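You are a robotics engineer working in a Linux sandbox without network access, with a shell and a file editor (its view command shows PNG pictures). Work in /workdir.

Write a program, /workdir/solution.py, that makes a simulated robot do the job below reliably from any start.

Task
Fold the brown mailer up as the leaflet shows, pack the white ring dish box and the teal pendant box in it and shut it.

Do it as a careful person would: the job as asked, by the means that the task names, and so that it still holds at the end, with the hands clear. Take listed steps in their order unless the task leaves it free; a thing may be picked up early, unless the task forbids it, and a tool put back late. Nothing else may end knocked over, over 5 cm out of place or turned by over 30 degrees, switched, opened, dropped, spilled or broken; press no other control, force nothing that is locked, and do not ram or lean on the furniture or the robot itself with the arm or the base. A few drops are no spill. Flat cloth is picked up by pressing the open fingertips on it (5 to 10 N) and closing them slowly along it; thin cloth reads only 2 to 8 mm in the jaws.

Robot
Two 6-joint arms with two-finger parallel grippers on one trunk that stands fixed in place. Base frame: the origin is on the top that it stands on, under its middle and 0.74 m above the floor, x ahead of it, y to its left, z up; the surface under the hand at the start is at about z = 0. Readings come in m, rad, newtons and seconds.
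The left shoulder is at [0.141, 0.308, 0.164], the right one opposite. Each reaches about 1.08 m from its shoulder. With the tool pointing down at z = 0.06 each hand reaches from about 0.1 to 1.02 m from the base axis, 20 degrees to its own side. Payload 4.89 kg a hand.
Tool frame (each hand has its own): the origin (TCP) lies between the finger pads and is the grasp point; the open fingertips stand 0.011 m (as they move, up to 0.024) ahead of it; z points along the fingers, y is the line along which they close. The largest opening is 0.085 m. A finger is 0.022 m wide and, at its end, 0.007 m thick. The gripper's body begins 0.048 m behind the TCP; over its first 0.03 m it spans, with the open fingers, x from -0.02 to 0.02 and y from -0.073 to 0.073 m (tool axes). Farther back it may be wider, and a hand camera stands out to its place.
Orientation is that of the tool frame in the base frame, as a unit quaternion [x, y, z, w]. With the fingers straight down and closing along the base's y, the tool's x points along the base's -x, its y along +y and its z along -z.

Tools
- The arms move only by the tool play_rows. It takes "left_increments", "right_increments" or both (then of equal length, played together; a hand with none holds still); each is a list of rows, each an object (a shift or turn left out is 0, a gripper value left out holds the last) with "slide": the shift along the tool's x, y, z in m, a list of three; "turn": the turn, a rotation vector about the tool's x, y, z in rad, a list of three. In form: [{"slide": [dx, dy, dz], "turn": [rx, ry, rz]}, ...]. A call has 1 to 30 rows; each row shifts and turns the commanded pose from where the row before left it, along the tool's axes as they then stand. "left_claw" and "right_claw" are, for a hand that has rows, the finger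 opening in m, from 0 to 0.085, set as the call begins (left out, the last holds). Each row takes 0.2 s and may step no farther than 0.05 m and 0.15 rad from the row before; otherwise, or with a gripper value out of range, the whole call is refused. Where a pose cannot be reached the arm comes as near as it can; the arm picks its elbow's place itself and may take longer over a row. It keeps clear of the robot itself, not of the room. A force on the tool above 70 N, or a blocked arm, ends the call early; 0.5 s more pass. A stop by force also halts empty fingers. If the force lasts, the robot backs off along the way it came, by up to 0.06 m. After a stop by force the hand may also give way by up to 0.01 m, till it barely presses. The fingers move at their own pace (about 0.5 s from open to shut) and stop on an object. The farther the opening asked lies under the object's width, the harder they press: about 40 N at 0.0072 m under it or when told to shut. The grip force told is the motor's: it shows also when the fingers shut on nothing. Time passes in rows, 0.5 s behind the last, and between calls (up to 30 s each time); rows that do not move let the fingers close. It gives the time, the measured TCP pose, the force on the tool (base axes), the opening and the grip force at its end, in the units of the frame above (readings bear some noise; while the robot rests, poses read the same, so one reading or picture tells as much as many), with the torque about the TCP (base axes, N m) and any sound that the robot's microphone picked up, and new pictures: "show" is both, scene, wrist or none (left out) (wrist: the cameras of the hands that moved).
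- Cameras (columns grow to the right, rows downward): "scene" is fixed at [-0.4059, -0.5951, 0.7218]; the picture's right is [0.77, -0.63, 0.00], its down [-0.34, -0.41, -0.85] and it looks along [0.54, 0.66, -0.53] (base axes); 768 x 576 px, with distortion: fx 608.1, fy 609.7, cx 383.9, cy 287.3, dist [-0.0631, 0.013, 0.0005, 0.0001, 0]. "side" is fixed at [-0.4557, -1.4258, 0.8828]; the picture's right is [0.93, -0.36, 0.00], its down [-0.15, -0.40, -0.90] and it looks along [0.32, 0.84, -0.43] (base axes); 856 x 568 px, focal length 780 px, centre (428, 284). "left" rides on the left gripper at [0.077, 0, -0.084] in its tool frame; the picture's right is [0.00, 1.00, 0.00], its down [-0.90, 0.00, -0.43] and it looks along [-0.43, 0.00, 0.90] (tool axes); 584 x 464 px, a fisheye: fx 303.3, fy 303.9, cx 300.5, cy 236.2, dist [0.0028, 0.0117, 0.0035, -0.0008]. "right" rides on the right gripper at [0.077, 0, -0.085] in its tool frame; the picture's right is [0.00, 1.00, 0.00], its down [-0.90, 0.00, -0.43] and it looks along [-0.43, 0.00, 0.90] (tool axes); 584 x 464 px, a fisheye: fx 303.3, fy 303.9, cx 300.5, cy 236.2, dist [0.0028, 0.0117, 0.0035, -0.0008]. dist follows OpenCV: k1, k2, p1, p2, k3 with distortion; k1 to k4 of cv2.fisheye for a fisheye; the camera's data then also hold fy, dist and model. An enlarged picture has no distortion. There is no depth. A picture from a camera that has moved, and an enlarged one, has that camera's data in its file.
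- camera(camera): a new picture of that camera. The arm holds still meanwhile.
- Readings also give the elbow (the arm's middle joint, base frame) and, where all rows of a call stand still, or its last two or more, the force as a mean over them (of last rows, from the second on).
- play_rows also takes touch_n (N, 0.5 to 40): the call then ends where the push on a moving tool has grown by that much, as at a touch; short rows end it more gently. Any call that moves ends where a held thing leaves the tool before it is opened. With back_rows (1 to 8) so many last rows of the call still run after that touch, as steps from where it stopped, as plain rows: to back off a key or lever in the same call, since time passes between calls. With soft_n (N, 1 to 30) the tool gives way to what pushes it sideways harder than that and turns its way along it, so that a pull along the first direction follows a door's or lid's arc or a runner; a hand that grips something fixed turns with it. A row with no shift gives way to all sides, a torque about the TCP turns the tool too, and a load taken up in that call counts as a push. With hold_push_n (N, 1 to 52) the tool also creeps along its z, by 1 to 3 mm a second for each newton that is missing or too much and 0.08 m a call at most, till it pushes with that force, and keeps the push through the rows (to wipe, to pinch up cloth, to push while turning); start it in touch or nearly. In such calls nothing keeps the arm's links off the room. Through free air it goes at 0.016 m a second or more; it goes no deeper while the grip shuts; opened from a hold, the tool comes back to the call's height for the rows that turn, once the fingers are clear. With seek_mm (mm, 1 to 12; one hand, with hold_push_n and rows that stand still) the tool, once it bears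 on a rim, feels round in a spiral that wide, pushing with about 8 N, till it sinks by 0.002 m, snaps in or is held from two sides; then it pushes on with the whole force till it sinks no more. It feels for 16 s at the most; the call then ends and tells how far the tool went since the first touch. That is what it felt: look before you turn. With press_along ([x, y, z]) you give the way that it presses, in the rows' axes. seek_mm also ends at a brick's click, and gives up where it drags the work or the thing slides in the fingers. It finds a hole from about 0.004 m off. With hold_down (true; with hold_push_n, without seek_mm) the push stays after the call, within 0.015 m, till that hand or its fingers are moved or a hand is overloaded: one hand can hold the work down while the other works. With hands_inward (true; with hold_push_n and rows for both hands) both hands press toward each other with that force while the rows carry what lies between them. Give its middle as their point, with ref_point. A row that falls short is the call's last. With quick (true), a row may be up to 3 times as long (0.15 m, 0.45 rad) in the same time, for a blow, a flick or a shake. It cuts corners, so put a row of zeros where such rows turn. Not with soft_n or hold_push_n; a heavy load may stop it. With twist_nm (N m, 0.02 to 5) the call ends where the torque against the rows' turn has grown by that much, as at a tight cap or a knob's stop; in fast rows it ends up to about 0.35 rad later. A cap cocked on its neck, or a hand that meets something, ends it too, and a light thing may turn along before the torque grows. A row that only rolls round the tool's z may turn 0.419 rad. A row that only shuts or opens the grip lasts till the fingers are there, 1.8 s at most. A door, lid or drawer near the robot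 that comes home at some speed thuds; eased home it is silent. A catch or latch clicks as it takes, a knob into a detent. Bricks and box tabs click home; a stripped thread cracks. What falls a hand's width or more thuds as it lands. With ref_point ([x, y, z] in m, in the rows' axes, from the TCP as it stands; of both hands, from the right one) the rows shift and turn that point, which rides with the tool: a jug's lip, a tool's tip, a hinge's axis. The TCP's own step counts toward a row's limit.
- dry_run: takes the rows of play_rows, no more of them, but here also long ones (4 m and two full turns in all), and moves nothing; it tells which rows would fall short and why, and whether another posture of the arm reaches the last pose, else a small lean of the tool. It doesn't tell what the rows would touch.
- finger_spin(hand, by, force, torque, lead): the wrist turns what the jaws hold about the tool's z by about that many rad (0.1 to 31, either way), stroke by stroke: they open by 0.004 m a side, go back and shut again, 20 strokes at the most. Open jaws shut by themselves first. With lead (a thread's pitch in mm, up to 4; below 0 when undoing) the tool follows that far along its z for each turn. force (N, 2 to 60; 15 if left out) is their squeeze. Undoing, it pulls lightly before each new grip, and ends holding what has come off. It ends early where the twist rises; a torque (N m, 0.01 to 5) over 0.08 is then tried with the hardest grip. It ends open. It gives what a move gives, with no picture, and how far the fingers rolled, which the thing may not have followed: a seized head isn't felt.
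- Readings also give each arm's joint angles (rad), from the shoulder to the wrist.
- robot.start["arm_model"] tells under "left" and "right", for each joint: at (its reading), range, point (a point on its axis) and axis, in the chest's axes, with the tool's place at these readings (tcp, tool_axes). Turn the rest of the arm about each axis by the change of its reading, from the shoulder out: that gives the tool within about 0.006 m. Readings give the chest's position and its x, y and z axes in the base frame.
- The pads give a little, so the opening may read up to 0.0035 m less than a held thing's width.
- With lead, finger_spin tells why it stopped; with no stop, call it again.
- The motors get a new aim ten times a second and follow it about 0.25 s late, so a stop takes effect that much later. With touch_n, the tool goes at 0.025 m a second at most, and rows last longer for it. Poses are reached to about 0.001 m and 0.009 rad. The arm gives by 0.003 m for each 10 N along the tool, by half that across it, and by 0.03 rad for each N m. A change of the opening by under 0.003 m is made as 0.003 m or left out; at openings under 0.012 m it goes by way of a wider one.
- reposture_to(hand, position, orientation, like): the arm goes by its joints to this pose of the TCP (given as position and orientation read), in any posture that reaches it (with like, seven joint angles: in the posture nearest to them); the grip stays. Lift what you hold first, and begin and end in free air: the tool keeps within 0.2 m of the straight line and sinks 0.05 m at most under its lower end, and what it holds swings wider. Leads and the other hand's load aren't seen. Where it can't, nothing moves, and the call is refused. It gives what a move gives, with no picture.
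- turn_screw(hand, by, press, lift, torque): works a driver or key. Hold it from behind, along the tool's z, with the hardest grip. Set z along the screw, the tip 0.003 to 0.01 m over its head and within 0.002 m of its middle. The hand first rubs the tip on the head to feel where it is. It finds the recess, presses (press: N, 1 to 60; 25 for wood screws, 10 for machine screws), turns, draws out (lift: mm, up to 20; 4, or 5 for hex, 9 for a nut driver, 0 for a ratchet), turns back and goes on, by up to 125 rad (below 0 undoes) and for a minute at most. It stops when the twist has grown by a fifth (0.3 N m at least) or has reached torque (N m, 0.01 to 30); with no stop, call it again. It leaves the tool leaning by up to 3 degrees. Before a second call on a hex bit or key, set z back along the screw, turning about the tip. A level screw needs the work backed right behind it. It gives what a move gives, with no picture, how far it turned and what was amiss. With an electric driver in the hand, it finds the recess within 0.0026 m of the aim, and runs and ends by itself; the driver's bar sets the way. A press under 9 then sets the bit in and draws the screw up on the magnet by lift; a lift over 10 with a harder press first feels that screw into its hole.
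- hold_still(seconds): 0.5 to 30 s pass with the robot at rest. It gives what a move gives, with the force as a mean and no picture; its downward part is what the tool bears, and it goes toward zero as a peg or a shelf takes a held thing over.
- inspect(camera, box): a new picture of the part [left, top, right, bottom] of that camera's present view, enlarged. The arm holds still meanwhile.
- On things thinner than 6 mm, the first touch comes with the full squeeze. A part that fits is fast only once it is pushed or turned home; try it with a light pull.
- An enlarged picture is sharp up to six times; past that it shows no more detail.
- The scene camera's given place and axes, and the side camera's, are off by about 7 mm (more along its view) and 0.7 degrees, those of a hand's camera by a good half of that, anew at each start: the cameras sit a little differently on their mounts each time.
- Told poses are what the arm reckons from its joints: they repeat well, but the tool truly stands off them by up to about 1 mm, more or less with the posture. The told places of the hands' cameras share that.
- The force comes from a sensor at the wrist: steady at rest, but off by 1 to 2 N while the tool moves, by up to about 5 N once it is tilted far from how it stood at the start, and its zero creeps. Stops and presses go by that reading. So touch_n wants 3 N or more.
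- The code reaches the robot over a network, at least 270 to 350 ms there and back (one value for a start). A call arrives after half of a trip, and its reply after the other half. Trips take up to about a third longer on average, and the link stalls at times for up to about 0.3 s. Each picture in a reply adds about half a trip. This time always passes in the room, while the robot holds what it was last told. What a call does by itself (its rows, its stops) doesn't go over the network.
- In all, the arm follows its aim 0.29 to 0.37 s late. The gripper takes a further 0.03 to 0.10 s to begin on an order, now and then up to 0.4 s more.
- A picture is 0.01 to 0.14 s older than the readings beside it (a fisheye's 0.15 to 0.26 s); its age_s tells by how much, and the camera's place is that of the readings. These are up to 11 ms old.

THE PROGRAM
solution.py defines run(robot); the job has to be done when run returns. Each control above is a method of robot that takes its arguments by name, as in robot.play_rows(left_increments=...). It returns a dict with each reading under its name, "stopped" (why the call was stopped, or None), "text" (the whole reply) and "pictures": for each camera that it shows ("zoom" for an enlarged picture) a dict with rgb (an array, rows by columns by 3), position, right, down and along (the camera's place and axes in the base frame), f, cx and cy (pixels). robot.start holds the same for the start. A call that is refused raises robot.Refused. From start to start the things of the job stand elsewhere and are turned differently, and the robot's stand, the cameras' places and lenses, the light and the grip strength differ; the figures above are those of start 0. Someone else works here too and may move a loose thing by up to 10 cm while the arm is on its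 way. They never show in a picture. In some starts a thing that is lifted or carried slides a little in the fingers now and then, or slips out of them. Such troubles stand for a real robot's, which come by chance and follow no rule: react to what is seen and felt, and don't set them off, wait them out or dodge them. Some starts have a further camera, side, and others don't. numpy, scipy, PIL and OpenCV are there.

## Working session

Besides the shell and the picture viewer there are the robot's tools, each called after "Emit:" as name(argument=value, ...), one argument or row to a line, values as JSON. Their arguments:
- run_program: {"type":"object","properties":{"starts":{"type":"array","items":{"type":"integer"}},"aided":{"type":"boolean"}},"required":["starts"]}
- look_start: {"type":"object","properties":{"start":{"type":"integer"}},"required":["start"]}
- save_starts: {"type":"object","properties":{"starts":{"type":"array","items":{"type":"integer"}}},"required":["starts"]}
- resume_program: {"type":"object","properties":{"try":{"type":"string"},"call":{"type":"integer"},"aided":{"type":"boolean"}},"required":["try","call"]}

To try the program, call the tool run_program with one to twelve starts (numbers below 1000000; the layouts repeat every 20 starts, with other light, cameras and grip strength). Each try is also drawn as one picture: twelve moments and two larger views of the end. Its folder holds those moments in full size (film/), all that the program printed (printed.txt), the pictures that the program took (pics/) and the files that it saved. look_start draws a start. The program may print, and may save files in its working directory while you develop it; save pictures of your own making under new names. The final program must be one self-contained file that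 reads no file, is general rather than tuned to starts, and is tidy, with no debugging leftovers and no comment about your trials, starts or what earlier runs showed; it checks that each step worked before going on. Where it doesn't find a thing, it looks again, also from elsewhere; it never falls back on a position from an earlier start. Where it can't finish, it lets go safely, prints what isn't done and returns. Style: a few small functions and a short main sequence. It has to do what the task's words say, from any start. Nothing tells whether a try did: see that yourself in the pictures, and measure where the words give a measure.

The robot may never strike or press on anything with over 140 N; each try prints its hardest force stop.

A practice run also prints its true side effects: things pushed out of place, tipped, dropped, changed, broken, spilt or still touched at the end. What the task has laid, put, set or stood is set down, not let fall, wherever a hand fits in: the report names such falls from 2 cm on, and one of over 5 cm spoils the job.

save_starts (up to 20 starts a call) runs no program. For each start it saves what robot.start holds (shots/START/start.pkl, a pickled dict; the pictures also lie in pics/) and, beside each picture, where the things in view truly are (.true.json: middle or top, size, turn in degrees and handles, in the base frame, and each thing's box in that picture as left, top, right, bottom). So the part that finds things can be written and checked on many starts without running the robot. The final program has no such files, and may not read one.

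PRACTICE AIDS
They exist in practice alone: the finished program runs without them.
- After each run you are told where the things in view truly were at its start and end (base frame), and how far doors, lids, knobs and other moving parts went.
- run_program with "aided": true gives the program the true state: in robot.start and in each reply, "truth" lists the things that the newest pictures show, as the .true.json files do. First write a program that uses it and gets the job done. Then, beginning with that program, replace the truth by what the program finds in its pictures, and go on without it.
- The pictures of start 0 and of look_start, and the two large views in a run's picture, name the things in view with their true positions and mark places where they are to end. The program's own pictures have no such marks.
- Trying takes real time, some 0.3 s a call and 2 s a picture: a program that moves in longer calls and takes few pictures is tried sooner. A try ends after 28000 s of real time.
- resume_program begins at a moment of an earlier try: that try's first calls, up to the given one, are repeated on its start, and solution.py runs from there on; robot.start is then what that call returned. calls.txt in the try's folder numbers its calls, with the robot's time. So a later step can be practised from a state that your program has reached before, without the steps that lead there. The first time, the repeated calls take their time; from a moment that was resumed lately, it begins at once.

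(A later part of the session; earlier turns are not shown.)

Emit:
run_program(
  starts=[10],
  aided=true,
)

```text
start 10: the program ran to its end; ended at 95 s after 133 calls; force stops 0; side effects: none; picture: runs/040_start10/film.png
truly, at the start (base frame, m): brown mailer middle [0.255, -0.167, 0.002], turned 125.0 degrees; white ring dish box middle [0.219, 0.303, 0.01], turned -162.0 degrees; brown mailer inside top [0.252, -0.169, 0.003], turned 125.0 degrees; teal pendant box middle [0.053, 0.253, 0.009], turned -48.0 degrees; brown mailer left front ear middle [0.384, -0.209, 0.002], turned to -0.0 degrees (shut 90.0, open 0.0); brown mailer left inner wall middle [0.361, -0.321, 0.002], turned to 0.0 degrees (shut 90.0, open 0.0); brown mailer left wall top middle [0.342, -0.293, 0.002], turned to 0.0 degrees (shut 90.0, open 0.0); brown mailer left outer wall middle [0.323, -0.265, 0.002], turned to -0.0 degrees (shut 90.0, open 0.0); brown mailer front wall middle [0.324, -0.12, 0.002], turned to 0.0 degrees (shut 90.0, open 0.0)
truly, at the end (base frame, m): brown mailer middle [0.255, -0.167, 0.002], turned 125.0 degrees; white ring dish box middle [0.219, 0.303, 0.01], turned -162.0 degrees; brown mailer inside top [0.252, -0.169, 0.003], turned 125.0 degrees; teal pendant box middle [0.053, 0.253, 0.009], turned -48.0 degrees; brown mailer right front ear middle [0.262, -0.031, 0.002], turned to -0.0 degrees (shut 90.0, open 0.0); brown mailer right outer wall middle [0.187, -0.068, 0.002], turned to -0.0 degrees (shut 90.0, open 0.0); brown mailer front wall middle [0.324, -0.12, 0.002], turned to 0.0 degrees (shut 90.0, open 0.0); brown mailer right wall top middle [0.168, -0.04, 0.002], turned to 0.0 degrees (shut 90.0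, open 0.0); brown mailer right back ear middle [0.126, -0.124, 0.002], turned to 0.0 degrees (shut 90.0, open 0.0); brown mailer back wall middle [0.186, -0.214, 0.002], turned to -0.0 degrees (shut 90.0, open 0.0); brown mailer right inner wall middle [0.149, -0.012, 0.002], turned to 0.0 degrees (shut 90.0, open 0.0); brown mailer left front ear middle [0.384, -0.209, 0.002], turned to -0.0 degrees (shut 90.0, open 0.0); brown mailer left outer wall middle [0.323, -0.265, 0.002], turned to -0.0 degrees (shut 90.0, open 0.0); brown mailer left back ear middle [0.249, -0.302, 0.002], turned to 0.0 degrees (shut 90.0, open 0.0); brown mailer right lid wing middle [0.062, -0.178, 0.002], turned to 0.0 degrees (shut 90.0, open 0.0); brown mailer lid middle [0.119, -0.26, 0.002], turned to -0.0 degrees (shut 90.0, open 0.0)
truly, parts that move: brown mailer left front ear turns from 90 (shut) to 0 (open) degrees: -0 at the start, -0 to -0 on the way, -0 at the end; brown mailer left inner wall turns from 90 (shut) to 0 (open) degrees: 0 at the start, 0 to 0 on the way, 0 at the end; brown mailer left wall top turns from 90 (shut) to 0 (open) degrees: 0 at the start, 0 to 0 on the way, 0 at the end; brown mailer left outer wall turns from 90 (shut) to 0 (open) degrees: -0 at the start, -0 to -0 on the way, -0 at the end; brown mailer front wall turns from 90 (shut) to 0 (open) degrees: 0 at the start, 0 to 0 on the way, 0 at the end; brown mailer right front ear turns from 90 (shut) to 0 (open) degrees: -0 at the start, -0 to -0 on the way, -0 at the end; brown mailer right outer wall turns from 90 (shut) to 0 (open) degrees: -0 at the start, -0 to -0 on the way, -0 at the end; brown mailer right wall top turns from 90 (shut) to 0 (open) degrees: 0 at the start, 0 to 0 on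 the way, 0 at the end
```

```bash
cd /workdir && ls && ls dev runs
```

```text
__pycache__
dev
last
mk
nt
pics
runs
shots
solution.py
start0
tile.py
tmp
dev:
base.py
cam.py
card.py
cl.py
data.py
dbg.py
e1.py
e10.py
e11.py
e12.py
e13.py
e2.py
e3.py
e4.py
e5.py
e6.py
e7.py
e8.py
e9.py
kin.py
lay.py
layouts.pkl
lg.py
m1.py
m2.py
m3.py
m4.py
m5.py
m6.py
mock.py
motion.py
room.py
see.py
steps.py
steps_v1.py
t1.py
util.py

runs:
002_start16
003_start19
004_start19
005_start19
006_start19
007_start19
008_start19
009_start19
010_start19
011_start0
011_start12
011_start13
012_start0
012_start13
012_start3
013_start9
014_start9
015_start9
016_start13
016_start15
016_start19
017_start0
017_start19
017_start8
018_start8
019_start8
020_start8
021_start8
022_start0
022_start19
022_start8
023_start0
023_start19
023_start8
024_start0
024_start19
024_start8
025_start0
025_start19
025_start8
026_start0
027_start0
028_start0
029_start0
030_start0
031_start0
032_start0
033_start0
034_start0
035_start0
036_start0
037_start0
038_start0
039_start0
039_start1
039_start10
039_start12
039_start13
039_start14
039_start15
039_start19
039_start5
039_start7
040_start10
```

```bash
cd /workdir && cat dev/motion.py dev/card.py dev/room.py
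```

```text
import re
from itertools import product

import cv2
import numpy as np
from scipy.spatial.distance import cdist
from scipy.spatial.transform import Rotation as Rot

HANDS = ("left", "right")
OTHER = {"left": "right", "right": "left"}
ARM_BASE = {"left": np.array([0.06, 0.42]), "right": np.array([0.06, -0.42])}
OPEN, WIDE = 0.085, 0.08
SAFE_Z = 0.33
UP = (0, 0, 1)


class Failed(Exception):
    """A step did not work."""


def sin(deg):
    return np.sin(np.radians(deg))


def cos(deg):
    return np.cos(np.radians(deg))


def wrap(deg):
    return (deg + 180.0) % 360.0 - 180.0


def bearing(v):
    return np.degrees(np.arctan2(v[1], v[0]))


def rot(x=0.0, y=0.0, z=0.0):
    """Rotation matrix of a rotation vector in degrees."""
    return Rot.from_rotvec([x, y, z], degrees=True).as_matrix()


def tool(heading, lean=(0, 0)):
    """Fingers down, camera toward `heading`, wrist leaning by `lean` degrees along x and y."""
    return rot(-lean[1], lean[0]) @ rot(z=heading) @ np.diag([1.0, -1.0, -1.0])


def heading_and_lean(R):
    up = -R[:, 2]
    lean = up[:2] / max(np.hypot(*up[:2]), 1e-9) * np.degrees(np.arccos(np.clip(up[2], -1, 1)))
    return bearing(rot(-lean[1], lean[0]).T @ R[:, 0]), lean


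def tip_ahead(opening):
    """How far the fingertips stand ahead of the TCP at this opening."""
    return np.sqrt(0.0575**2 - (opening / 2 - 0.0057) ** 2) - 0.0332


class Arms:
    """Turns lists of poses into rows and keeps track of what was commanded."""

    def __init__(self, robot):
        self.robot, self.last, self.fixed = robot, robot.start, POLE
        self.aim = {h: self.pose(h) for h in HANDS}

    def pose(self, hand):
        return np.array(self.last[hand + "_position"], float), Rot.from_quat(self.last[hand + "_orientation"]).as_matrix()

    def force(self, hand):
        return np.array(self.last[hand + "_contact_force"], float)

    def width(self, hand):
        return self.last[hand + "_grip_width"]

    def _steps(self, paths, step, turn):
        now = {h: self.aim[h] for h in paths}
        for i in range(max(map(len, paths.values()))):
            goal = {h: path[min(i, len(path) - 1)] for h, path in paths.items()}
            shift = {h: goal[h][0] - now[h][0] for h in paths}
            spin = {h: Rot.from_matrix(now[h][1].T @ goal[h][1]).as_rotvec() for h in paths}
            n = int(max(max(np.linalg.norm(shift[h]) / step, np.linalg.norm(spin[h]) / turn) for h in paths) - 1e-6) + 1
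            for s in np.arange(1, n + 1) / n:
                yield {h: (now[h][0] + s * shift[h], now[h][1] @ Rot.from_rotvec(s * spin[h]).as_matrix()) for h in paths}
            now = goal

    def go(self, paths, step=0.045, turn=0.145, claws=None, show=None, **options):
        """Moves the hands together through their lists of poses. Card that brushes off the pads does not end the move."""
        steps = list(self._steps(paths, step, turn))
        while steps:
            batch, steps = steps[:30], steps[30:]
            call = dict(options, show=show if show and not steps else "none", **{h + "_claw": float(w) for h, w in (claws or {}).items()})
            for h in batch[0]:
                call[h + "_increments"] = rows = []
                for p, R in (s[h] for s in batch):
                    p0, R0 = self.aim[h]
                    rows.append({"slide": (R0.T @ (p - p0)).tolist(), "turn": Rot.from_matrix(R0.T @ R).as_rotvec().tolist()})
                    self.aim[h] = (p, R)
            self.last = self.robot.play_rows(**call)
            trouble = self.last["stopped"] or "".join(f"{k}: {v}" for k, v in self.last.items() if "out of reach" in k)
            if trouble:
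                wanted, self.aim = self.aim, {h: self.pose(h) for h in HANDS}
                brushed = re.search(r"(?:row (\d+).*)?left the tool", trouble)
                if not brushed:
                    raise Failed(trouble)
                rest = batch[min(int(brushed[1] or 30), len(batch)) - 1:] + steps
                steps = list(self._steps({h: [s.get(h, wanted[h]) for s in rest] for h in HANDS}, step, turn))
        return self.last

    def move(self, hand, *poses, claw=None, **options):
        return self.go({hand: poses}, claws=None if claw is None else {hand: claw}, **options)

    def wait(self, seconds):
        self.last = self.robot.hold_still(seconds=seconds)

    def travel(self, hand, goal, *then, height=0.08, claw=None, **options):
        """Takes a hand to the goal through free air, and on through further poses."""
        other = OTHER[hand]
        fixed = np.vstack([self.fixed, *arm_shape(other, self.aim[other], self.width(other))[:3]])
        way = route(hand, self.aim[hand], goal, height, self.width(hand) if claw is None else claw, fixed)
        self.move(hand, *way, *then, claw=claw, **options)
        self.aim[hand] = self.pose(hand)[0], self.aim[hand][1]


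def shifted(pose, x=0.0, y=0.0, z=0.0):
    return pose[0] + [x, y, z], pose[1]


class Frame:
    """Millimetre axes on the table: u along the mailer, v toward its lid; side -1 mirrors u."""

    def __init__(self, x, y, yaw, side=1):
        self.place, self.side = np.array([x, y, yaw], float), side
        self.origin = np.array([x, y, 0.0])
        self.axes = rot(z=yaw) @ np.diag([side, 1.0, 1.0])

    def point(self, p):
        return self.origin + np.asarray(p, float) @ self.axes.T / 1000

    def pose(self, p, heading, lean=(0, 0), corner=(0, 0), opening=0.0):
        """TCP pose that brings a spot of the fingertips (`corner`, tool x and y in mm) to p."""
        R = self.axes @ tool(heading, lean)
        tip = R @ [corner[0] / 1000, corner[1] / 1000, tip_ahead(opening)]
        return self.point(p) - tip, R @ np.diag([1.0, self.side, 1.0])


# The blank in mm. Each panel: its parent, the way from its crease outward, the crease's distance, its outline.
CARD = 3.0
BASE_U, BASE_V, WALL, LID, TUCK = 88.3, 52.4, 62.0, 101.8, 55.8
LID_V, TUCK_V = BASE_V + WALL, BASE_V + WALL + LID
TOP_U, INNER_U, EDGE_U, EAR_U, WING_U = 150.4, 157.2, 216.4, 85.0, 77.0


def blank_panels():
    def whole(half):
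        return half + [(-u, v) for u, v in half[::-1]]

    corner = [(46.3 + 25 * cos(a), 247 + 25 * sin(a)) for a in range(0, 91, 18)]
    notch = [(11 * cos(a), -114.2 + 11 * sin(a)) for a in (0, 36, 72)]
    panels = {
        "base": (None, None, 0, whole([(BASE_U, -BASE_V), (BASE_U, BASE_V)])),
        "front": ("base", (0, -1), BASE_V, whole([(85, -BASE_V), (85, -114.2)] + notch)),
        "back": ("base", (0, 1), BASE_V, whole([(85, BASE_V), (85, LID_V)])),
        "lid": ("back", (0, 1), LID_V, whole([(77, LID_V), (77, TUCK_V)])),
        "tuck": ("lid", (0, 1), TUCK_V, whole([(71.3, TUCK_V)] + corner)),
    }
    ear = [(85, 55.5), (85, 112), (108, 110.7), (133, 96.5), (133, 59), (129.5, 55.5)]
    wing = [(77, 117.5), (85, 118.5), (94, 122), (103, 128), (112, 137), (120, 146.5), (129, 160.5), (129, 191), (77, 209.5)]
    inner = [(INNER_U, 50), (EDGE_U, 48), (EDGE_U, 38), (219.3, 37), (219.3, 19), (EDGE_U, 18)]
    for s, m in ((1, "+"), (-1, "-")):
        for name, parent, crease, outline in (
            ("front ear", "front", EAR_U, [(u, -v) for u, v in ear]),
            ("back ear", "back", EAR_U, ear),
            ("wing", "lid", WING_U, wing),
            ("outer", "base", BASE_U, [(BASE_U, 54), (TOP_U, 54), (TOP_U, -54), (BASE_U, -54)]),
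            ("top", "outer" + m, TOP_U, [(TOP_U, 50.3), (INNER_U, 50.3), (INNER_U, -50.3), (TOP_U, -50.3)]),
            ("inner", "top" + m, INNER_U, inner + [(u, -v) for u, v in inner[::-1]]),
        ):
            panels[name + m] = (parent, (s, 0), crease, [(s * u, v) for u, v in outline])
    return panels


PANELS = blank_panels()


def fold(angles):
    """For each panel, the rotation and shift that carry its flat points to where these crease angles put them."""
    placed = {"base": (np.eye(3), np.zeros(3))}
    for name, (parent, out, crease, _) in PANELS.items():
        if parent:
            turn = rot(*np.array([out[1], -out[0]]) * angles.get(name, 0.0))
            pivot = np.array([out[0] * crease, out[1] * crease, CARD / 2])
            R, t = placed[parent]
            placed[name] = (R @ turn, t + R @ (pivot - turn @ pivot))
    return placed


def rod(a, b, radius):
    """Spheres (x, y, z, radius) along a line."""
    centres = np.linspace(a, b, 2 + int(np.linalg.norm(np.subtract(a, b)) / radius))
    return np.c_[centres, np.full(len(centres), radius)]


POLE = np.vstack([rod((0, 0, 0.1), (-0.17, 0, 0.9), 0.02), rod((0, 0, 0), (0, 0, 0.05), 0.045),
                  *(rod((-0.1, y, 0.09), (0.058, y, 0.09), 0.012) for y in (-0.018, 0.018))])
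LINKS = ((3, 0.065), (4, 0.07), (9, 0.06), (4, 0.06), (11, 0.042), (5, 0.042), (4, 0.042))
LINK_RADII = np.concatenate([[radius] * count for count, radius in LINKS])
LINK_SHARES = np.vstack([np.linspace(*np.eye(14)[2 * i:2 * i + 2], count) for i, (count, _) in enumerate(LINKS)])
STRIDE = np.array([0.025, 3.5, 0.025, 8, 5, 5])


def arm_shape(hand, pose, opening):
    """Spheres round the upper arm, the forearm and the hand, and the play left in the joints."""
    p, R = pose
    s = 1 if hand == "right" else -1
    shoulder, wrist = np.append(ARM_BASE[hand], 0.164), p - 0.242 * R[:, 2]
    out = (wrist - shoulder)[:2]
    azimuth = bearing(out) - s * np.degrees(np.arcsin(0.134 / max(np.hypot(*out), 0.134)))
    ahead, aside = np.array([cos(azimuth), sin(azimuth), 0]), s * np.array([-sin(azimuth), cos(azimuth), 0])
    axis = s * np.cross(R[:, 2], aside)
    knee = wrist - 0.1 * axis / np.linalg.norm(axis)
    end = knee - 0.127 * aside
    span = np.array([(end - shoulder) @ ahead, end[2] - shoulder[2]])
    reach = np.hypot(*span)
    rise = bearing(span) + np.degrees(np.arccos(min((0.425**2 + reach**2 - 0.392**2) / (0.85 * reach), 1)))
    elbow = shoulder + 0.425 * (cos(rise) * ahead + [0, 0, sin(rise)])
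    joints = [shoulder - [0, 0, 0.1], shoulder, shoulder, shoulder + 0.16 * aside, shoulder + 0.138 * aside, elbow + 0.138 * aside,
              elbow, elbow + 0.147 * aside, elbow, end, end - 0.02 * aside, knee, knee, wrist]
    links = np.column_stack([LINK_SHARES @ joints, LINK_RADII])
    half = 500 * opening
    parts = np.array([(0, k * y, z, r) for k in (-1, 1) for y, z, r in ((half, 10, 13), (half + 13, -20, 19), (45, -58, 23))]
                     + [(0, 0, z, 39 if z > -140 else 44) for z in range(-85, -266, -30)] + [(82, 0, -101, 23), (-37, 0, -104, 24)]) / 1000
    twist = abs(bearing([-R[:, 0] @ axis, R[:, 1] @ axis]))
    play = min(reach - 0.152, 0.79 - reach, np.hypot(*out) - 0.19, (170 - twist) / 500)
    return links[:16], links[16:], np.column_stack([p + parts[:, :3] @ R.T, parts[:, 3]]), play


def gap(a, b):
    return (cdist(a[:, :3], b[:, :3]) - a[:, 3:] - b[:, 3]).min()


def room(hands, fixed):
    """The least clearance, in m, of the arms at these poses and openings."""
    shapes = [arm_shape(hand, *held) for hand, held in hands.items()]
    gaps = [min(play, gap(grip, upper) - 0.008, gap(np.vstack([fore, grip]), fixed)) for upper, fore, grip, play in shapes]
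    if len(shapes) == 2:
        gaps.append(gap(np.vstack(shapes[0][:3]), np.vstack(shapes[1][:3])))
    return min(gaps)


def leaflet_shape(x, y, yaw):
    """Spheres on the face of the leaflet, from the middle and the turn of its foot."""
    face = np.array([(s, 0.012 + 0.18 * t, 0.26 * t) for s in np.linspace(-0.2, 0.2, 21) for t in np.linspace(0, 1, 16)])
    return np.c_[face @ rot(z=yaw).T + [x, y, 0], np.full(len(face), 0.012)]


def polar(hand, pose):
    """Reach, azimuth, height, wrist twist and lean of a pose, seen from the arm's base."""
    p, R = pose
    heading, lean = heading_and_lean(R)
    out = p[:2] - ARM_BASE[hand]
    inward = bearing([0.3, 0] - ARM_BASE[hand])
    azimuth = inward + wrap(bearing(out) - inward)
    offset = np.sign(inward) * np.degrees(np.arcsin(0.134 / max(np.hypot(*out), 0.2)))
    return np.r_[np.hypot(*out), azimuth, p[2], wrap(heading - azimuth + offset - 180) - offset, lean]


def cartesian(hand, polar_pose):
    r, azimuth, z, twist, *lean = polar_pose
    return np.append(ARM_BASE[hand] + [r * cos(azimuth), r * sin(azimuth)], z), tool(twist + azimuth + 180, lean)


def route(hand, start, goal, height, opening, fixed):
    """A clear way that keeps above `height` between its ends: straight over if possible, else grown at random from both."""
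    need = min(0.024, *(room({hand: (pose, opening)}, fixed) for pose in (start, goal))) - 0.004

    def line(a, b, stride=STRIDE):
        return (cartesian(hand, q) for q in np.linspace(a, b, 2 + int(np.abs((b - a) / stride).max()))[1:])

    def free(pose):
        p = pose[0]
        floor = min(height, *(end[2] + 2 * np.hypot(*(p - end)[:2]) for end in (start[0], goal[0])))
        return floor - 0.001 < p[2] < 0.5 and room({hand: (pose, opening)}, fixed) > need

    def clear(a, b):
        return all(map(free, line(a, b)))

    trees, chance = ([[polar(hand, start)]], [[polar(hand, goal)]]), np.random.default_rng(0)
    for i in range(4000):
        stem, mate = (tree[chance.integers(len(tree) // 2, len(tree))] for tree in (trees[i % 2], trees[1 - i % 2]))
        wander = 0.12 * chance.random() * (mate[-1] - stem[-1]) + STRIDE * chance.normal([0, 0, 1, 0, 0, 0], 1.5)
        q = stem[-1] + ([0, 0, max(height - stem[-1][2], 0), 0, 0, 0] if i < 2 else wander)
        if clear(stem[-1], q):
            trees[i % 2].append(stem + [q])
            if clear(q, mate[-1]):
                break
    else:
        raise Failed(f"there is no clear way for the {hand} hand")
    stops = (stem + [q] + mate[::-1])[::-1 if i % 2 else 1]
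    for pull in (1, 1, 0.5, 1, 0.25, 1):
        for k in range(len(stops) - 2, 0, -1):
            q = stops[k] + pull * ((stops[k - 1] + stops[k + 1]) / 2 - stops[k])
            if clear(stops[k - 1], q) and clear(q, stops[k + 1]):
                stops[k:k + 1] = [q] if pull < 1 else []
    return [pose for a, b in zip(stops, stops[1:]) for pose in line(a, b, 4 * STRIDE)]
```

```bash
cd /workdir && cat dev/steps.py
```

```text
def roles(frame):
    """The hand that holds and the hand that works on the +u side of the frame."""
    return ("left", "right") if frame.side > 0 else ("right", "left")


def moved(frame, place):
    return Frame(*place, frame.side)


def glide(frame, *places, steps=6):
    """Frames on the way through the given places."""
    stops = [frame.place, *map(np.asarray, places)]
    return [moved(frame, p) for a, b in zip(stops, stops[1:]) for p in np.linspace(a, b, steps + 1)[1:]]


def swing(hinge, out, up, angle, radius):
    """A point on the outer face of a flap that has turned from `out` toward `up`."""
    out, up = np.array(out, float), np.array(up, float)
    return np.array(hinge) + radius * (cos(angle) * out + sin(angle) * up) + CARD / 2 * (sin(angle) * out - cos(angle) * up)


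def press(frame, u, v, heading, lean, depth, opening=WIDE):
    """Fingertips aimed `depth` mm under the top of the flat card."""
    low = np.abs(tool(heading, lean)[2, :2]) @ [11, 7.5 + 500 * opening]
    return frame.pose((u, v, CARD - depth + low), heading, lean, opening=opening)


class Bend:
    """One way to bend a flat flap up: its crease, how the working hand stands and where the other holds the blank."""

    def __init__(self, flap, side, along, lean, heading, spot=None):
        _, out, crease, _ = PANELS[flap]
        self.flap, self.side, self.spot, self.out = flap, side, spot, np.append(out, 0)
        self.length = {"tuck": TUCK, "front": WALL, "top+": EDGE_U - TOP_U}[flap]
        across = np.abs(out)[::-1]
        self.hinge, self.hand = np.append(crease * np.array(out) + along * across, 1.2), (heading, 6 * np.array(out) + lean * across)
        self.corner = (np.append(25 * np.array(out) + 11 * np.sign(lean) * across, 0) @ tool(heading))[:2]
        self.holder, self.worker = HANDS[::side]

    def hold(self, frame, depth):
        return press(Frame(*frame.place, self.side), *self.spot, depth, 0)

    def edge(self, frame, angle, beyond, under=0):
        p = swing(self.hinge, self.out, UP, angle, self.length + beyond) - under * (UP + 0.1 * self.out)
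        return Frame(*frame.place, self.side).pose(p, *self.hand, self.corner, 0.05)

    def pinch(self, frame, opening=0.0):
        return Frame(*frame.place, self.side).pose(self.hinge + 27 * (UP + 0.1 * self.out), *self.hand, opening=opening)

    def margin(self, frame, goal, fixed):
        moments = [(self.hold(frame, 0), (pose, 0.05)) for pose in (self.edge(frame, 0, 7), self.pinch(frame, 0.05))]
        moments += [(ready(self.holder), (self.pinch(f), 0)) for f in glide(frame, goal, steps=3)]
        return min(room({self.holder: (hold, 0), self.worker: work}, fixed) for hold, work in moments)


def bends(flap, sides=(1, -1), headings=(0, 180)):
    _, (_, out), crease, _ = PANELS[flap]
    spots = (-34, 0, 34) if flap == "tuck" else (-50, -25, 25, 50)
    aways = ((0, 22), (0, 32), (-20, 18), (20, 18), (-30, 0), (30, 0))
    return [Bend(flap, side, u, lean, heading, (u, out * (crease - 92), -90 * out, (away[0], -out * away[1])))
            for side, u, lean, heading, away in product(sides, spots, (0, -14, 14), headings, aways)]


def ready(hand):
    return np.array([0.38, 0.62 if hand == "left" else -0.62, 0.36]), tool(180)


def lift_edge(arms, hand, frame, edge, out):
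    """Presses a finger against the edge of a flap and takes it up by friction. Gives the frame as felt."""
    out = frame.axes @ out
    arms.move(hand, edge(frame, 0, 7, 1.5), edge(frame, 0, -7, 1.5), step=0.005)
    say(arms, "edge", frame)
    deeper = np.clip((20 - arms.force(hand) @ out) / 2, -3, 5)
    arms.move(hand, edge(frame, 0, -7 - deeper, 1), step=0.005)
    say(arms, "edge", frame)
    felt = (arms.pose(hand)[0] - edge(frame, 0, 0)[0]) @ out
    frame = moved(frame, frame.place + felt * out)
    arms.move(hand, *[edge(frame, a, -7 - deeper - 1000 * felt) for a in range(4, 53, 4)])
    say(arms, "arc", frame); note("   felt", felt)
    return frame


def bend_up(arms, frame, bend, creased):
    holder, worker = bend.holder, bend.worker
    arms.travel(worker, shifted(bend.edge(frame, 0, 7), z=0.06), shifted(bend.edge(frame, 0, 7), z=0.02), height=0.1, claw=0.05)
    arms.travel(holder, bend.hold(frame, -6), height=0.1, claw=0)
    arms.move(holder, bend.hold(frame, 15), step=0.005, show="wrist")
    say(arms, "pressed", frame)
    if not creased:
        frame = lift_edge(arms, worker, frame, bend.edge, bend.out)
        arms.move(worker, bend.edge(frame, 50, 6), bend.edge(frame, 28, 8), bend.edge(frame, 18, 4, 13), step=0.015)
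    arms.move(worker, *[bend.edge(frame, a, -2, 13) for a in range(32 if creased else 20, 63, 6)], bend.pinch(frame, 0.05))
    say(arms, "astride", frame)
    arms.move(worker, *[bend.pinch(frame)] * 3, claw=0)
    say(arms, "pinched", frame); note(arms.width(worker))
    return frame


def drag(arms, frame, bend, goal):
    arms.travel(bend.holder, ready(bend.holder), height=0.1)
    goal = goal + 0.016 * moved(frame, goal).axes @ bend.out
    arms.move(bend.worker, *[bend.pinch(f) for f in glide(frame, goal)], step=0.025, turn=0.1)
    frame = moved(frame, goal)
    arms.move(bend.worker, bend.pinch(frame), bend.pinch(frame), *[bend.edge(frame, a, 0, 13) for a in (60, 48, 36)], bend.edge(frame, 36, 0, -35), claw=0.05, show="wrist")
    say(arms, "dragged", frame); note("  want", goal)
    arms.travel(bend.worker, ready(bend.worker), height=0.1)


def on_side_flap(frame, depth):
    return press(frame, -140, -8, 180, (-30, 0), depth, OPEN)


def raise_lid(arms, frame, bend, station):
    holder, worker = roles(frame)

    def pinch(f, angle, pull=0):
        lean, reach = 6 - angle / 8, WALL + LID + pull
        return f.pose((bend.hinge[0], BASE_V + reach * cos(angle) + 27 * sin(lean), 28 + reach * sin(angle)), 0, (bend.hand[1][0], lean))

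    def on_base(depth):
        return press(frame, 10, -20, 180, (0, -5), depth, 0)

    arms.travel(holder, frame.pose((-40, -20, 110), 180), height=0.1)
    frame = moved(frame, frame.place + 0.06 * frame.axes[:, 1])
    arms.move(worker, pinch(frame, 0), step=0.025)
    arms.move(holder, on_base(-60), on_base(-5))
    arms.move(holder, on_base(7), step=0.005)
    say(arms, "on base", frame)
    arms.move(worker, *[pinch(frame, a, a / 30) for a in range(6, 61, 6)], pinch(frame, 50))
    say(arms, "half", frame)
    arms.move(holder, on_base(-70))
    arms.travel(holder, ready(holder), height=0.1)
    arms.move(worker, *[pinch(f, 50) for f in glide(frame, (station[0] - 0.025, frame.place[1], frame.place[2]), station)], step=0.025, turn=0.1, show="wrist")
    frame = moved(frame, station)
    say(arms, "station", frame)
    arms.travel(holder, on_side_flap(frame, -20), height=0.12, claw=OPEN)
    arms.move(holder, on_side_flap(frame, 12), step=0.005, show="wrist")
    say(arms, "on flap", frame)
    arms.move(worker, *[pinch(frame, a, (a - 50) / 5) for a in range(57, 114, 7)])
    say(arms, "raised", frame)
    arms.move(worker, *[pinch(frame, a, (a - 50) / 5) for a in range(104, 57, -9)])
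    arms.move(worker, pinch(frame, 58), pinch(frame, 58), shifted(pinch(frame, 58), z=0.06), claw=0.04, show="wrist")
    say(arms, "released", frame)
    return frame


def shove(hinge, out, angle, length, reach):
    """Where a fingertip stands that pushes a flap over: behind its edge, past upright on its face."""
    if angle > 90:
        return swing(hinge, out, (0, 0, 1), angle, reach)
    u, v, z = swing(hinge, out, (0, 0, 1), angle, length)
    return np.array([u, v, np.clip(z - 15, 2, hinge[2] + reach)])


def front_pose(frame, p):
    return frame.pose(p, -90, corner=(-11, 0))


def overfold_walls(arms, frame, skip=False):
    holder, worker = roles(frame)
    back = lambda a: frame.pose(shove((5, BASE_V, 1.5), (0, 1, 0), a, WALL + LID + 3, np.interp(a, (110, 134, 146), (115, 95, 58))), -90, (0, 8), (11, 0))
    behind = frame.pose((5, 215, 125), -90, (0, 8), (11, 0))
    if not skip:
        arms.travel(worker, shifted(behind, z=0.1), behind, height=0.24, claw=0, show="wrist")
    say(arms, "behind lid", frame)
    arms.move(worker, *[back(a) for a in (62, 75, 90, 100, 110, 122, 134, 140, 146)], step=0.02, show="wrist")
    say(arms, "back over", frame)
    arms.wait(20)
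    say(arms, "back held", frame)
    arms.move(worker, *[back(a) for a in (134, 122, 110, 90, 68)], show="wrist")
    say(arms, "back free", frame)
    front = lambda a: front_pose(frame, shove((25, -BASE_V, 1.5), (0, -1, 0), a, WALL, 45))
    arms.travel(worker, shifted(front(25), z=0.1), front(25), height=0.28)
    say(arms, "before front", frame)
    arms.move(worker, *[front(a) for a in (45, 60, 75, 90, 104, 118, 131, 144)], step=0.01, show="wrist")
    say(arms, "front over", frame)
    arms.wait(20)
    say(arms, "front held", frame)
    arms.move(worker, *[front(a) for a in (130, 110, 90, 65)], shifted(front(65), z=0.05), show="wrist")
    say(arms, "front free", frame)


def on_base(frame, depth):
    return press(frame, -58, -15, -90, (0, 0), depth, 0)


def fold_ear(arms, frame, end):
    """Sweeps the back (end 1) or front (end -1) ear round until it lies against its wall."""
    worker = roles(frame)[1]

    def at(angle, radius=34, z=5):
        if end > 0:
            heading, lean = -90, (np.interp(angle, (90, 165), (47, 36)) - 0.4 * (radius - 34), np.interp(angle, (20, 165), (3, -20)))
        else:
            heading, lean = np.interp(angle, (50, 100), (-70, -90)), (27, 0)
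        R = tool(heading, lean)
        corner = np.clip(-4 * ([sin(angle), end * cos(angle), 0] @ R)[:2], -1, 1) * (11, 7.5)
        low = z + np.abs(R[2, :2]) @ (11, 7.5) + R[2, :2] @ corner
        return frame.pose(swing((EAR_U, end * BASE_V, low), (1, 0, 0), (0, -end, 0), angle, radius), heading, lean, corner)

    arms.travel(worker, at(-6, 80, 70), at(-10, 72, 8), height=0.14, claw=0)
    arms.move(worker, *[at(a) for a in range(-20, 161, 15)], step=0.012, show="wrist")
    say(arms, "ear over", frame)
    arms.wait(4)
    arms.move(worker, *[at(a) for a in range(140, 50, -20)], at(30, 72), at(20, 80, 70), show="wrist")
    say(arms, "ear free", frame)


def square_wall(arms, frame, end):
    """Pushes a wall upright again: the front one by its corner, the back one by the wing of the lid."""
    worker = roles(frame)[1]
    u, z, far, near = (112, 120, 105, 43) if end > 0 else (76, 45, -74, -50)
    before, after = (frame.pose((u, v, z), -90, (20, 2), (11 * end, 0)) for v in (far, near))
    aside = before[0] + frame.axes @ (0.045, 0, 0.03), before[1]
    arms.move(worker, aside, before)
    arms.move(worker, after, after, before, aside, step=0.015, show="wrist")
    say(arms, "squared", frame)


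def raise_side(arms, frame):
    worker = roles(frame)[1]

    def edge(f, angle, beyond, under=0):
        p = swing((BASE_U, -3, 1.2), (1, 0, 0), UP, angle, (EDGE_U - BASE_U) * cos(min(0.85 * angle, 22)) + beyond)
        return f.pose(p - np.array([0.1, 0, 1]) * under, -90, (np.interp(angle, (55, 95), (6, 20)), 0), (0, -25), 0.05)

    arms.travel(worker, edge(frame, 0, 7, -40), edge(frame, 0, 7, -15), claw=0.05)
    arms.move(worker, edge(frame, 0, 7, 1), edge(frame, 0, -3, 1), step=0.005)
    say(arms, "edge", frame)
    deeper = np.clip((10 - arms.force(worker) @ frame.axes[:, 0]) / 2.5, -3, 5)
    arms.move(worker, edge(frame, 0, -3 - deeper, 1), *[edge(frame, a, -3 - deeper) for a in range(2, 27, 2)], show="wrist")
    say(arms, "arc 26", frame)
    arms.move(worker, *[edge(frame, a, -3 - deeper) for a in range(30, 51, 4)], show="wrist")
    say(arms, "arc 50", frame)
    arms.move(worker, *[edge(frame, a, -3 - deeper) for a in range(55, 101, 5)], show="wrist")
    say(arms, "up", frame)
    arms.move(worker, *[edge(frame, a, 0) for a in range(90, 49, -10)], edge(frame, 50, 0, -40), show="wrist")
    say(arms, "let go", frame)


def roll_side(arms, frame):
    worker = roles(frame)[1]

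    def push(outer, top, inner, lean, away=0, rise=0):
        R, t = fold({"outer+": outer, "top+": top, "inner+": inner})["inner+"]
        tip = np.interp(outer + top + inner + lean, (170, 190), (27.5, 20))
        return frame.pose(R @ (INNER_U + tip + 6, -6, 0) + t + (away, 0, rise), -90, (lean, 0), (0, tip), 0.04)

    arms.move(worker, push(30, 20, 0, 10, 40, 70), push(30, 20, 0, 14, 40), push(30, 20, 0, 20, 10), claw=0.04)
    say(arms, "behind", frame)
    way = ((50, 30, 5), (70, 45, 8), (90, 55, 10), (90, 70, 12), (90, 85, 18))
    arms.move(worker, *[push(*a, 20) for a in way], astride(frame, 0.04, 28), step=0.01, show="wrist")
    say(arms, "astride", frame)


def astride(frame, opening, z):
    return frame.pose((BASE_U + 2.5, -6, z), -90, corner=(0, -500 * opening), opening=opening)


def on_side(frame, z=35, u=85, opening=0.0):
    return frame.pose((u, -6, z), -90, opening=opening)


def seat_tabs(arms, frame):
    worker = roles(frame)[1]
    for opening in (0.031, 0.022):
        arms.move(worker, astride(frame, opening, 26), claw=opening)
    arms.move(worker, *[astride(frame, 0.012, 33)] * 2, claw=0)
    say(arms, f"shut {arms.width(worker)}", frame)
    arms.move(worker, astride(frame, 0.012, 14), step=0.004, show="wrist")
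    say(arms, f"down {arms.width(worker)}", frame)
    arms.move(worker, arms.pose(worker))
    arms.move(worker, on_side(frame, 30), on_side(frame, 30), on_side(frame, 78), claw=0.03, show="wrist")
    say(arms, "off", frame)
    arms.move(worker, on_side(frame, 78, 83), on_side(frame, 72, 83), on_side(frame, 56, 83), on_side(frame, 56, 83), on_side(frame, 75), claw=0, step=0.005, show="wrist")
    say(arms, "seated", frame)


def fold_side(arms, frame, square):
    worker = roles(frame)[1]
    fold_ear(arms, frame, 1)
    fold_ear(arms, frame, -1)
    if square:
        square_wall(arms, frame, -1)
        arms.move(worker, frame.pose((165, 0, 130), -90, (20, 0)))
        square_wall(arms, frame, 1)
        arms.move(worker, frame.pose((190, 0, 110), -90, (10, 0)))
    raise_side(arms, frame)
    roll_side(arms, frame)
    seat_tabs(arms, frame)


def on_top(frame, depth):
    return frame.pose((81, 0, 68 - depth), 0, (20, 0), (-11, 0), OPEN)


def hold_top(arms, frame):
    worker = roles(frame)[1]
    above = frame.pose((135, -20, 110), 0, (15, 0))
    arms.travel(worker, above, on_top(frame, -8), height=0.13, claw=OPEN)
    arms.move(worker, on_top(frame, 13), step=0.005, show="wrist")
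    say(arms, "on top", frame)


def shut_lid(arms, frame, back, lid, tuck):
    worker = roles(frame)[1]

    def spot(panel, v, lid, tuck):
        R, t = fold({"back": back, "lid": lid - back, "tuck": tuck})[panel]
        return R @ (5, v, 0) + t

    def at(lid, tuck):
        if lid + tuck < 175:
            return frame.pose(spot("tuck", TUCK_V + TUCK, lid, tuck), -90, (0, 5), (5, 0))
        return frame.pose(spot("tuck", TUCK_V + TUCK - 16, lid, tuck), -90, (0, 5), (-11, 0))

    def push(lid):
        return frame.pose(spot("lid", TUCK_V - 12, lid, 0), -90, (0, 0), (11, 0))

    lid += back
    arms.travel(worker, shifted(at(lid, tuck), z=0.03), shifted(at(lid, tuck), z=0.005), height=0.27, claw=0, show="wrist")
    say(arms, "above edge", frame)
    for way in (((lid, tuck), (lid + 3, 25), (lid + 6, 40)), ((94, 55), (98, 70), (104, 85)), ((116, 88), (128, 88), (140, 86)), ((150, 83), (160, 77), (170, 66)), ((160, 82), (150, 90)), ((140, 97), (139, 109)), ((143, 110), (148, 110)), ((152, 108), (156, 106))):
        arms.move(worker, *[at(*a) for a in way], step=0.01, show="wrist")
        say(arms, f"tuck {way[-1]}", frame)
    away = at(156, 106)[0] + frame.axes @ (0, -0.012, 0), at(156, 106)[1]
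    arms.move(worker, away, shifted(away, z=0.06), show="wrist")
    say(arms, "away", frame)
    arms.move(worker, push(145), show="wrist")
    say(arms, "over", frame)
    for way in ((156, 162, 168), (174, 180), (185,)):
        arms.move(worker, *[push(a) for a in way], step=0.008, show="wrist")
        say(arms, f"push {way[-1]}", frame)
    arms.wait(5)
    arms.move(worker, push(176), shifted(push(180), z=0.08), show="wrist")
    say(arms, "released", frame)


def fold_wing(arms, frame, lid_v):
    worker = roles(frame)[1]

    def at(angle, radius=38, give=1):
        lean = (28, np.interp(angle, (30, 150), (2, -18)))
        corner = np.clip(-4 * ([sin(angle), cos(angle), 0] @ tool(-90, lean))[:2], -1, 1) * (11, 7.5)
        hinge = (WING_U, lid_v + give * np.interp(angle, (0, 20, 100, 170), (0, -9, 0, 10)), 113)
        return frame.pose(swing(hinge, (1, 0, 0), (0, -1, 0), angle, radius), -90, lean, corner)

    arms.travel(worker, at(-14, 80), height=0.13, claw=0)
    for way in ((-25, 0, 20, 40), range(55, 131, 15), (145, 160)):
        arms.move(worker, *[at(a) for a in way], step=0.012, show="wrist")
        say(arms, f"wing {way[-1]}", frame)
    arms.wait(4)
    arms.move(worker, *[at(a, give=0) for a in range(150, 50, -20)], at(30, 80, 0), show="wrist")
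    say(arms, "wing free", frame)


def pack(arms, frame, size, start, floor, bite=8):
    worker = roles(frame)[1]
    width, height = size[1:]
    grasp = np.array([*start[:2], height - bite / 1000 + tip_ahead(width)]), tool(start[2])
    arms.move(worker, shifted(grasp, z=0.025), grasp, claw=OPEN)
    arms.move(worker, grasp, grasp, claw=width - 0.008)
    note(arms.width(worker))
    at = lambda v, z: frame.pose((0, v, z + 1000 * height - bite), 0, opening=width)
    arms.travel(worker, shifted(at(-30, 15), y=-0.18 * frame.side), height=0.045)
    arms.move(worker, shifted(at(-62, 75), y=-0.15 * frame.side), at(-62, 72), at(0, 72), show="wrist")
    say(arms, "over", frame)
    for z in (40, 26, 22, 18, 14, 10, 6):
        if z < floor or arms.force(worker)[2] > 8: break
        arms.move(worker, at(0, z), step=0.01, show="wrist")
        say(arms, f"down {z}", frame, ("white", "teal", "L", "B", "F", "M"))
    here = shifted(arms.pose(worker), z=0.002)
    arms.move(worker, here, here, claw=width + 0.005, show="wrist")
    say(arms, f"open {arms.width(worker)}", frame, ("white", "teal", "L", "B", "F", "M"))
    arms.move(worker, at(0, 62), at(-62, 65), shifted(at(-62, 75), y=-0.15 * frame.side), step=0.02, show="wrist")
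    say(arms, "out", frame, ("white", "teal", "L", "B", "F", "M", "T", "llw", "rlw"))


def carry(arms, hand, size, start, goal, floor=0.0, bite=0.012):
    """Moves a box from start to goal (x, y, yaw)."""
    width, height = size[1], size[2]
    def at(place, z):
        return np.array([place[0], place[1], z + height - bite + tip_ahead(width)]), tool(place[2])
    arms.travel(hand, at(start, 0), claw=OPEN)
    arms.move(hand, at(start, 0), at(start, 0), claw=width - 0.008)
    say(arms, "gripped"); note(arms.width(hand), arms.last[hand + "_gripper_force"])
    arms.travel(hand, at(goal, floor + 0.01), height=0.1)
    arms.move(hand, at(goal, floor), step=0.005)
    arms.move(hand, at(goal, floor), claw=width + 0.015)
    arms.move(hand, at(goal, 0.1))
```

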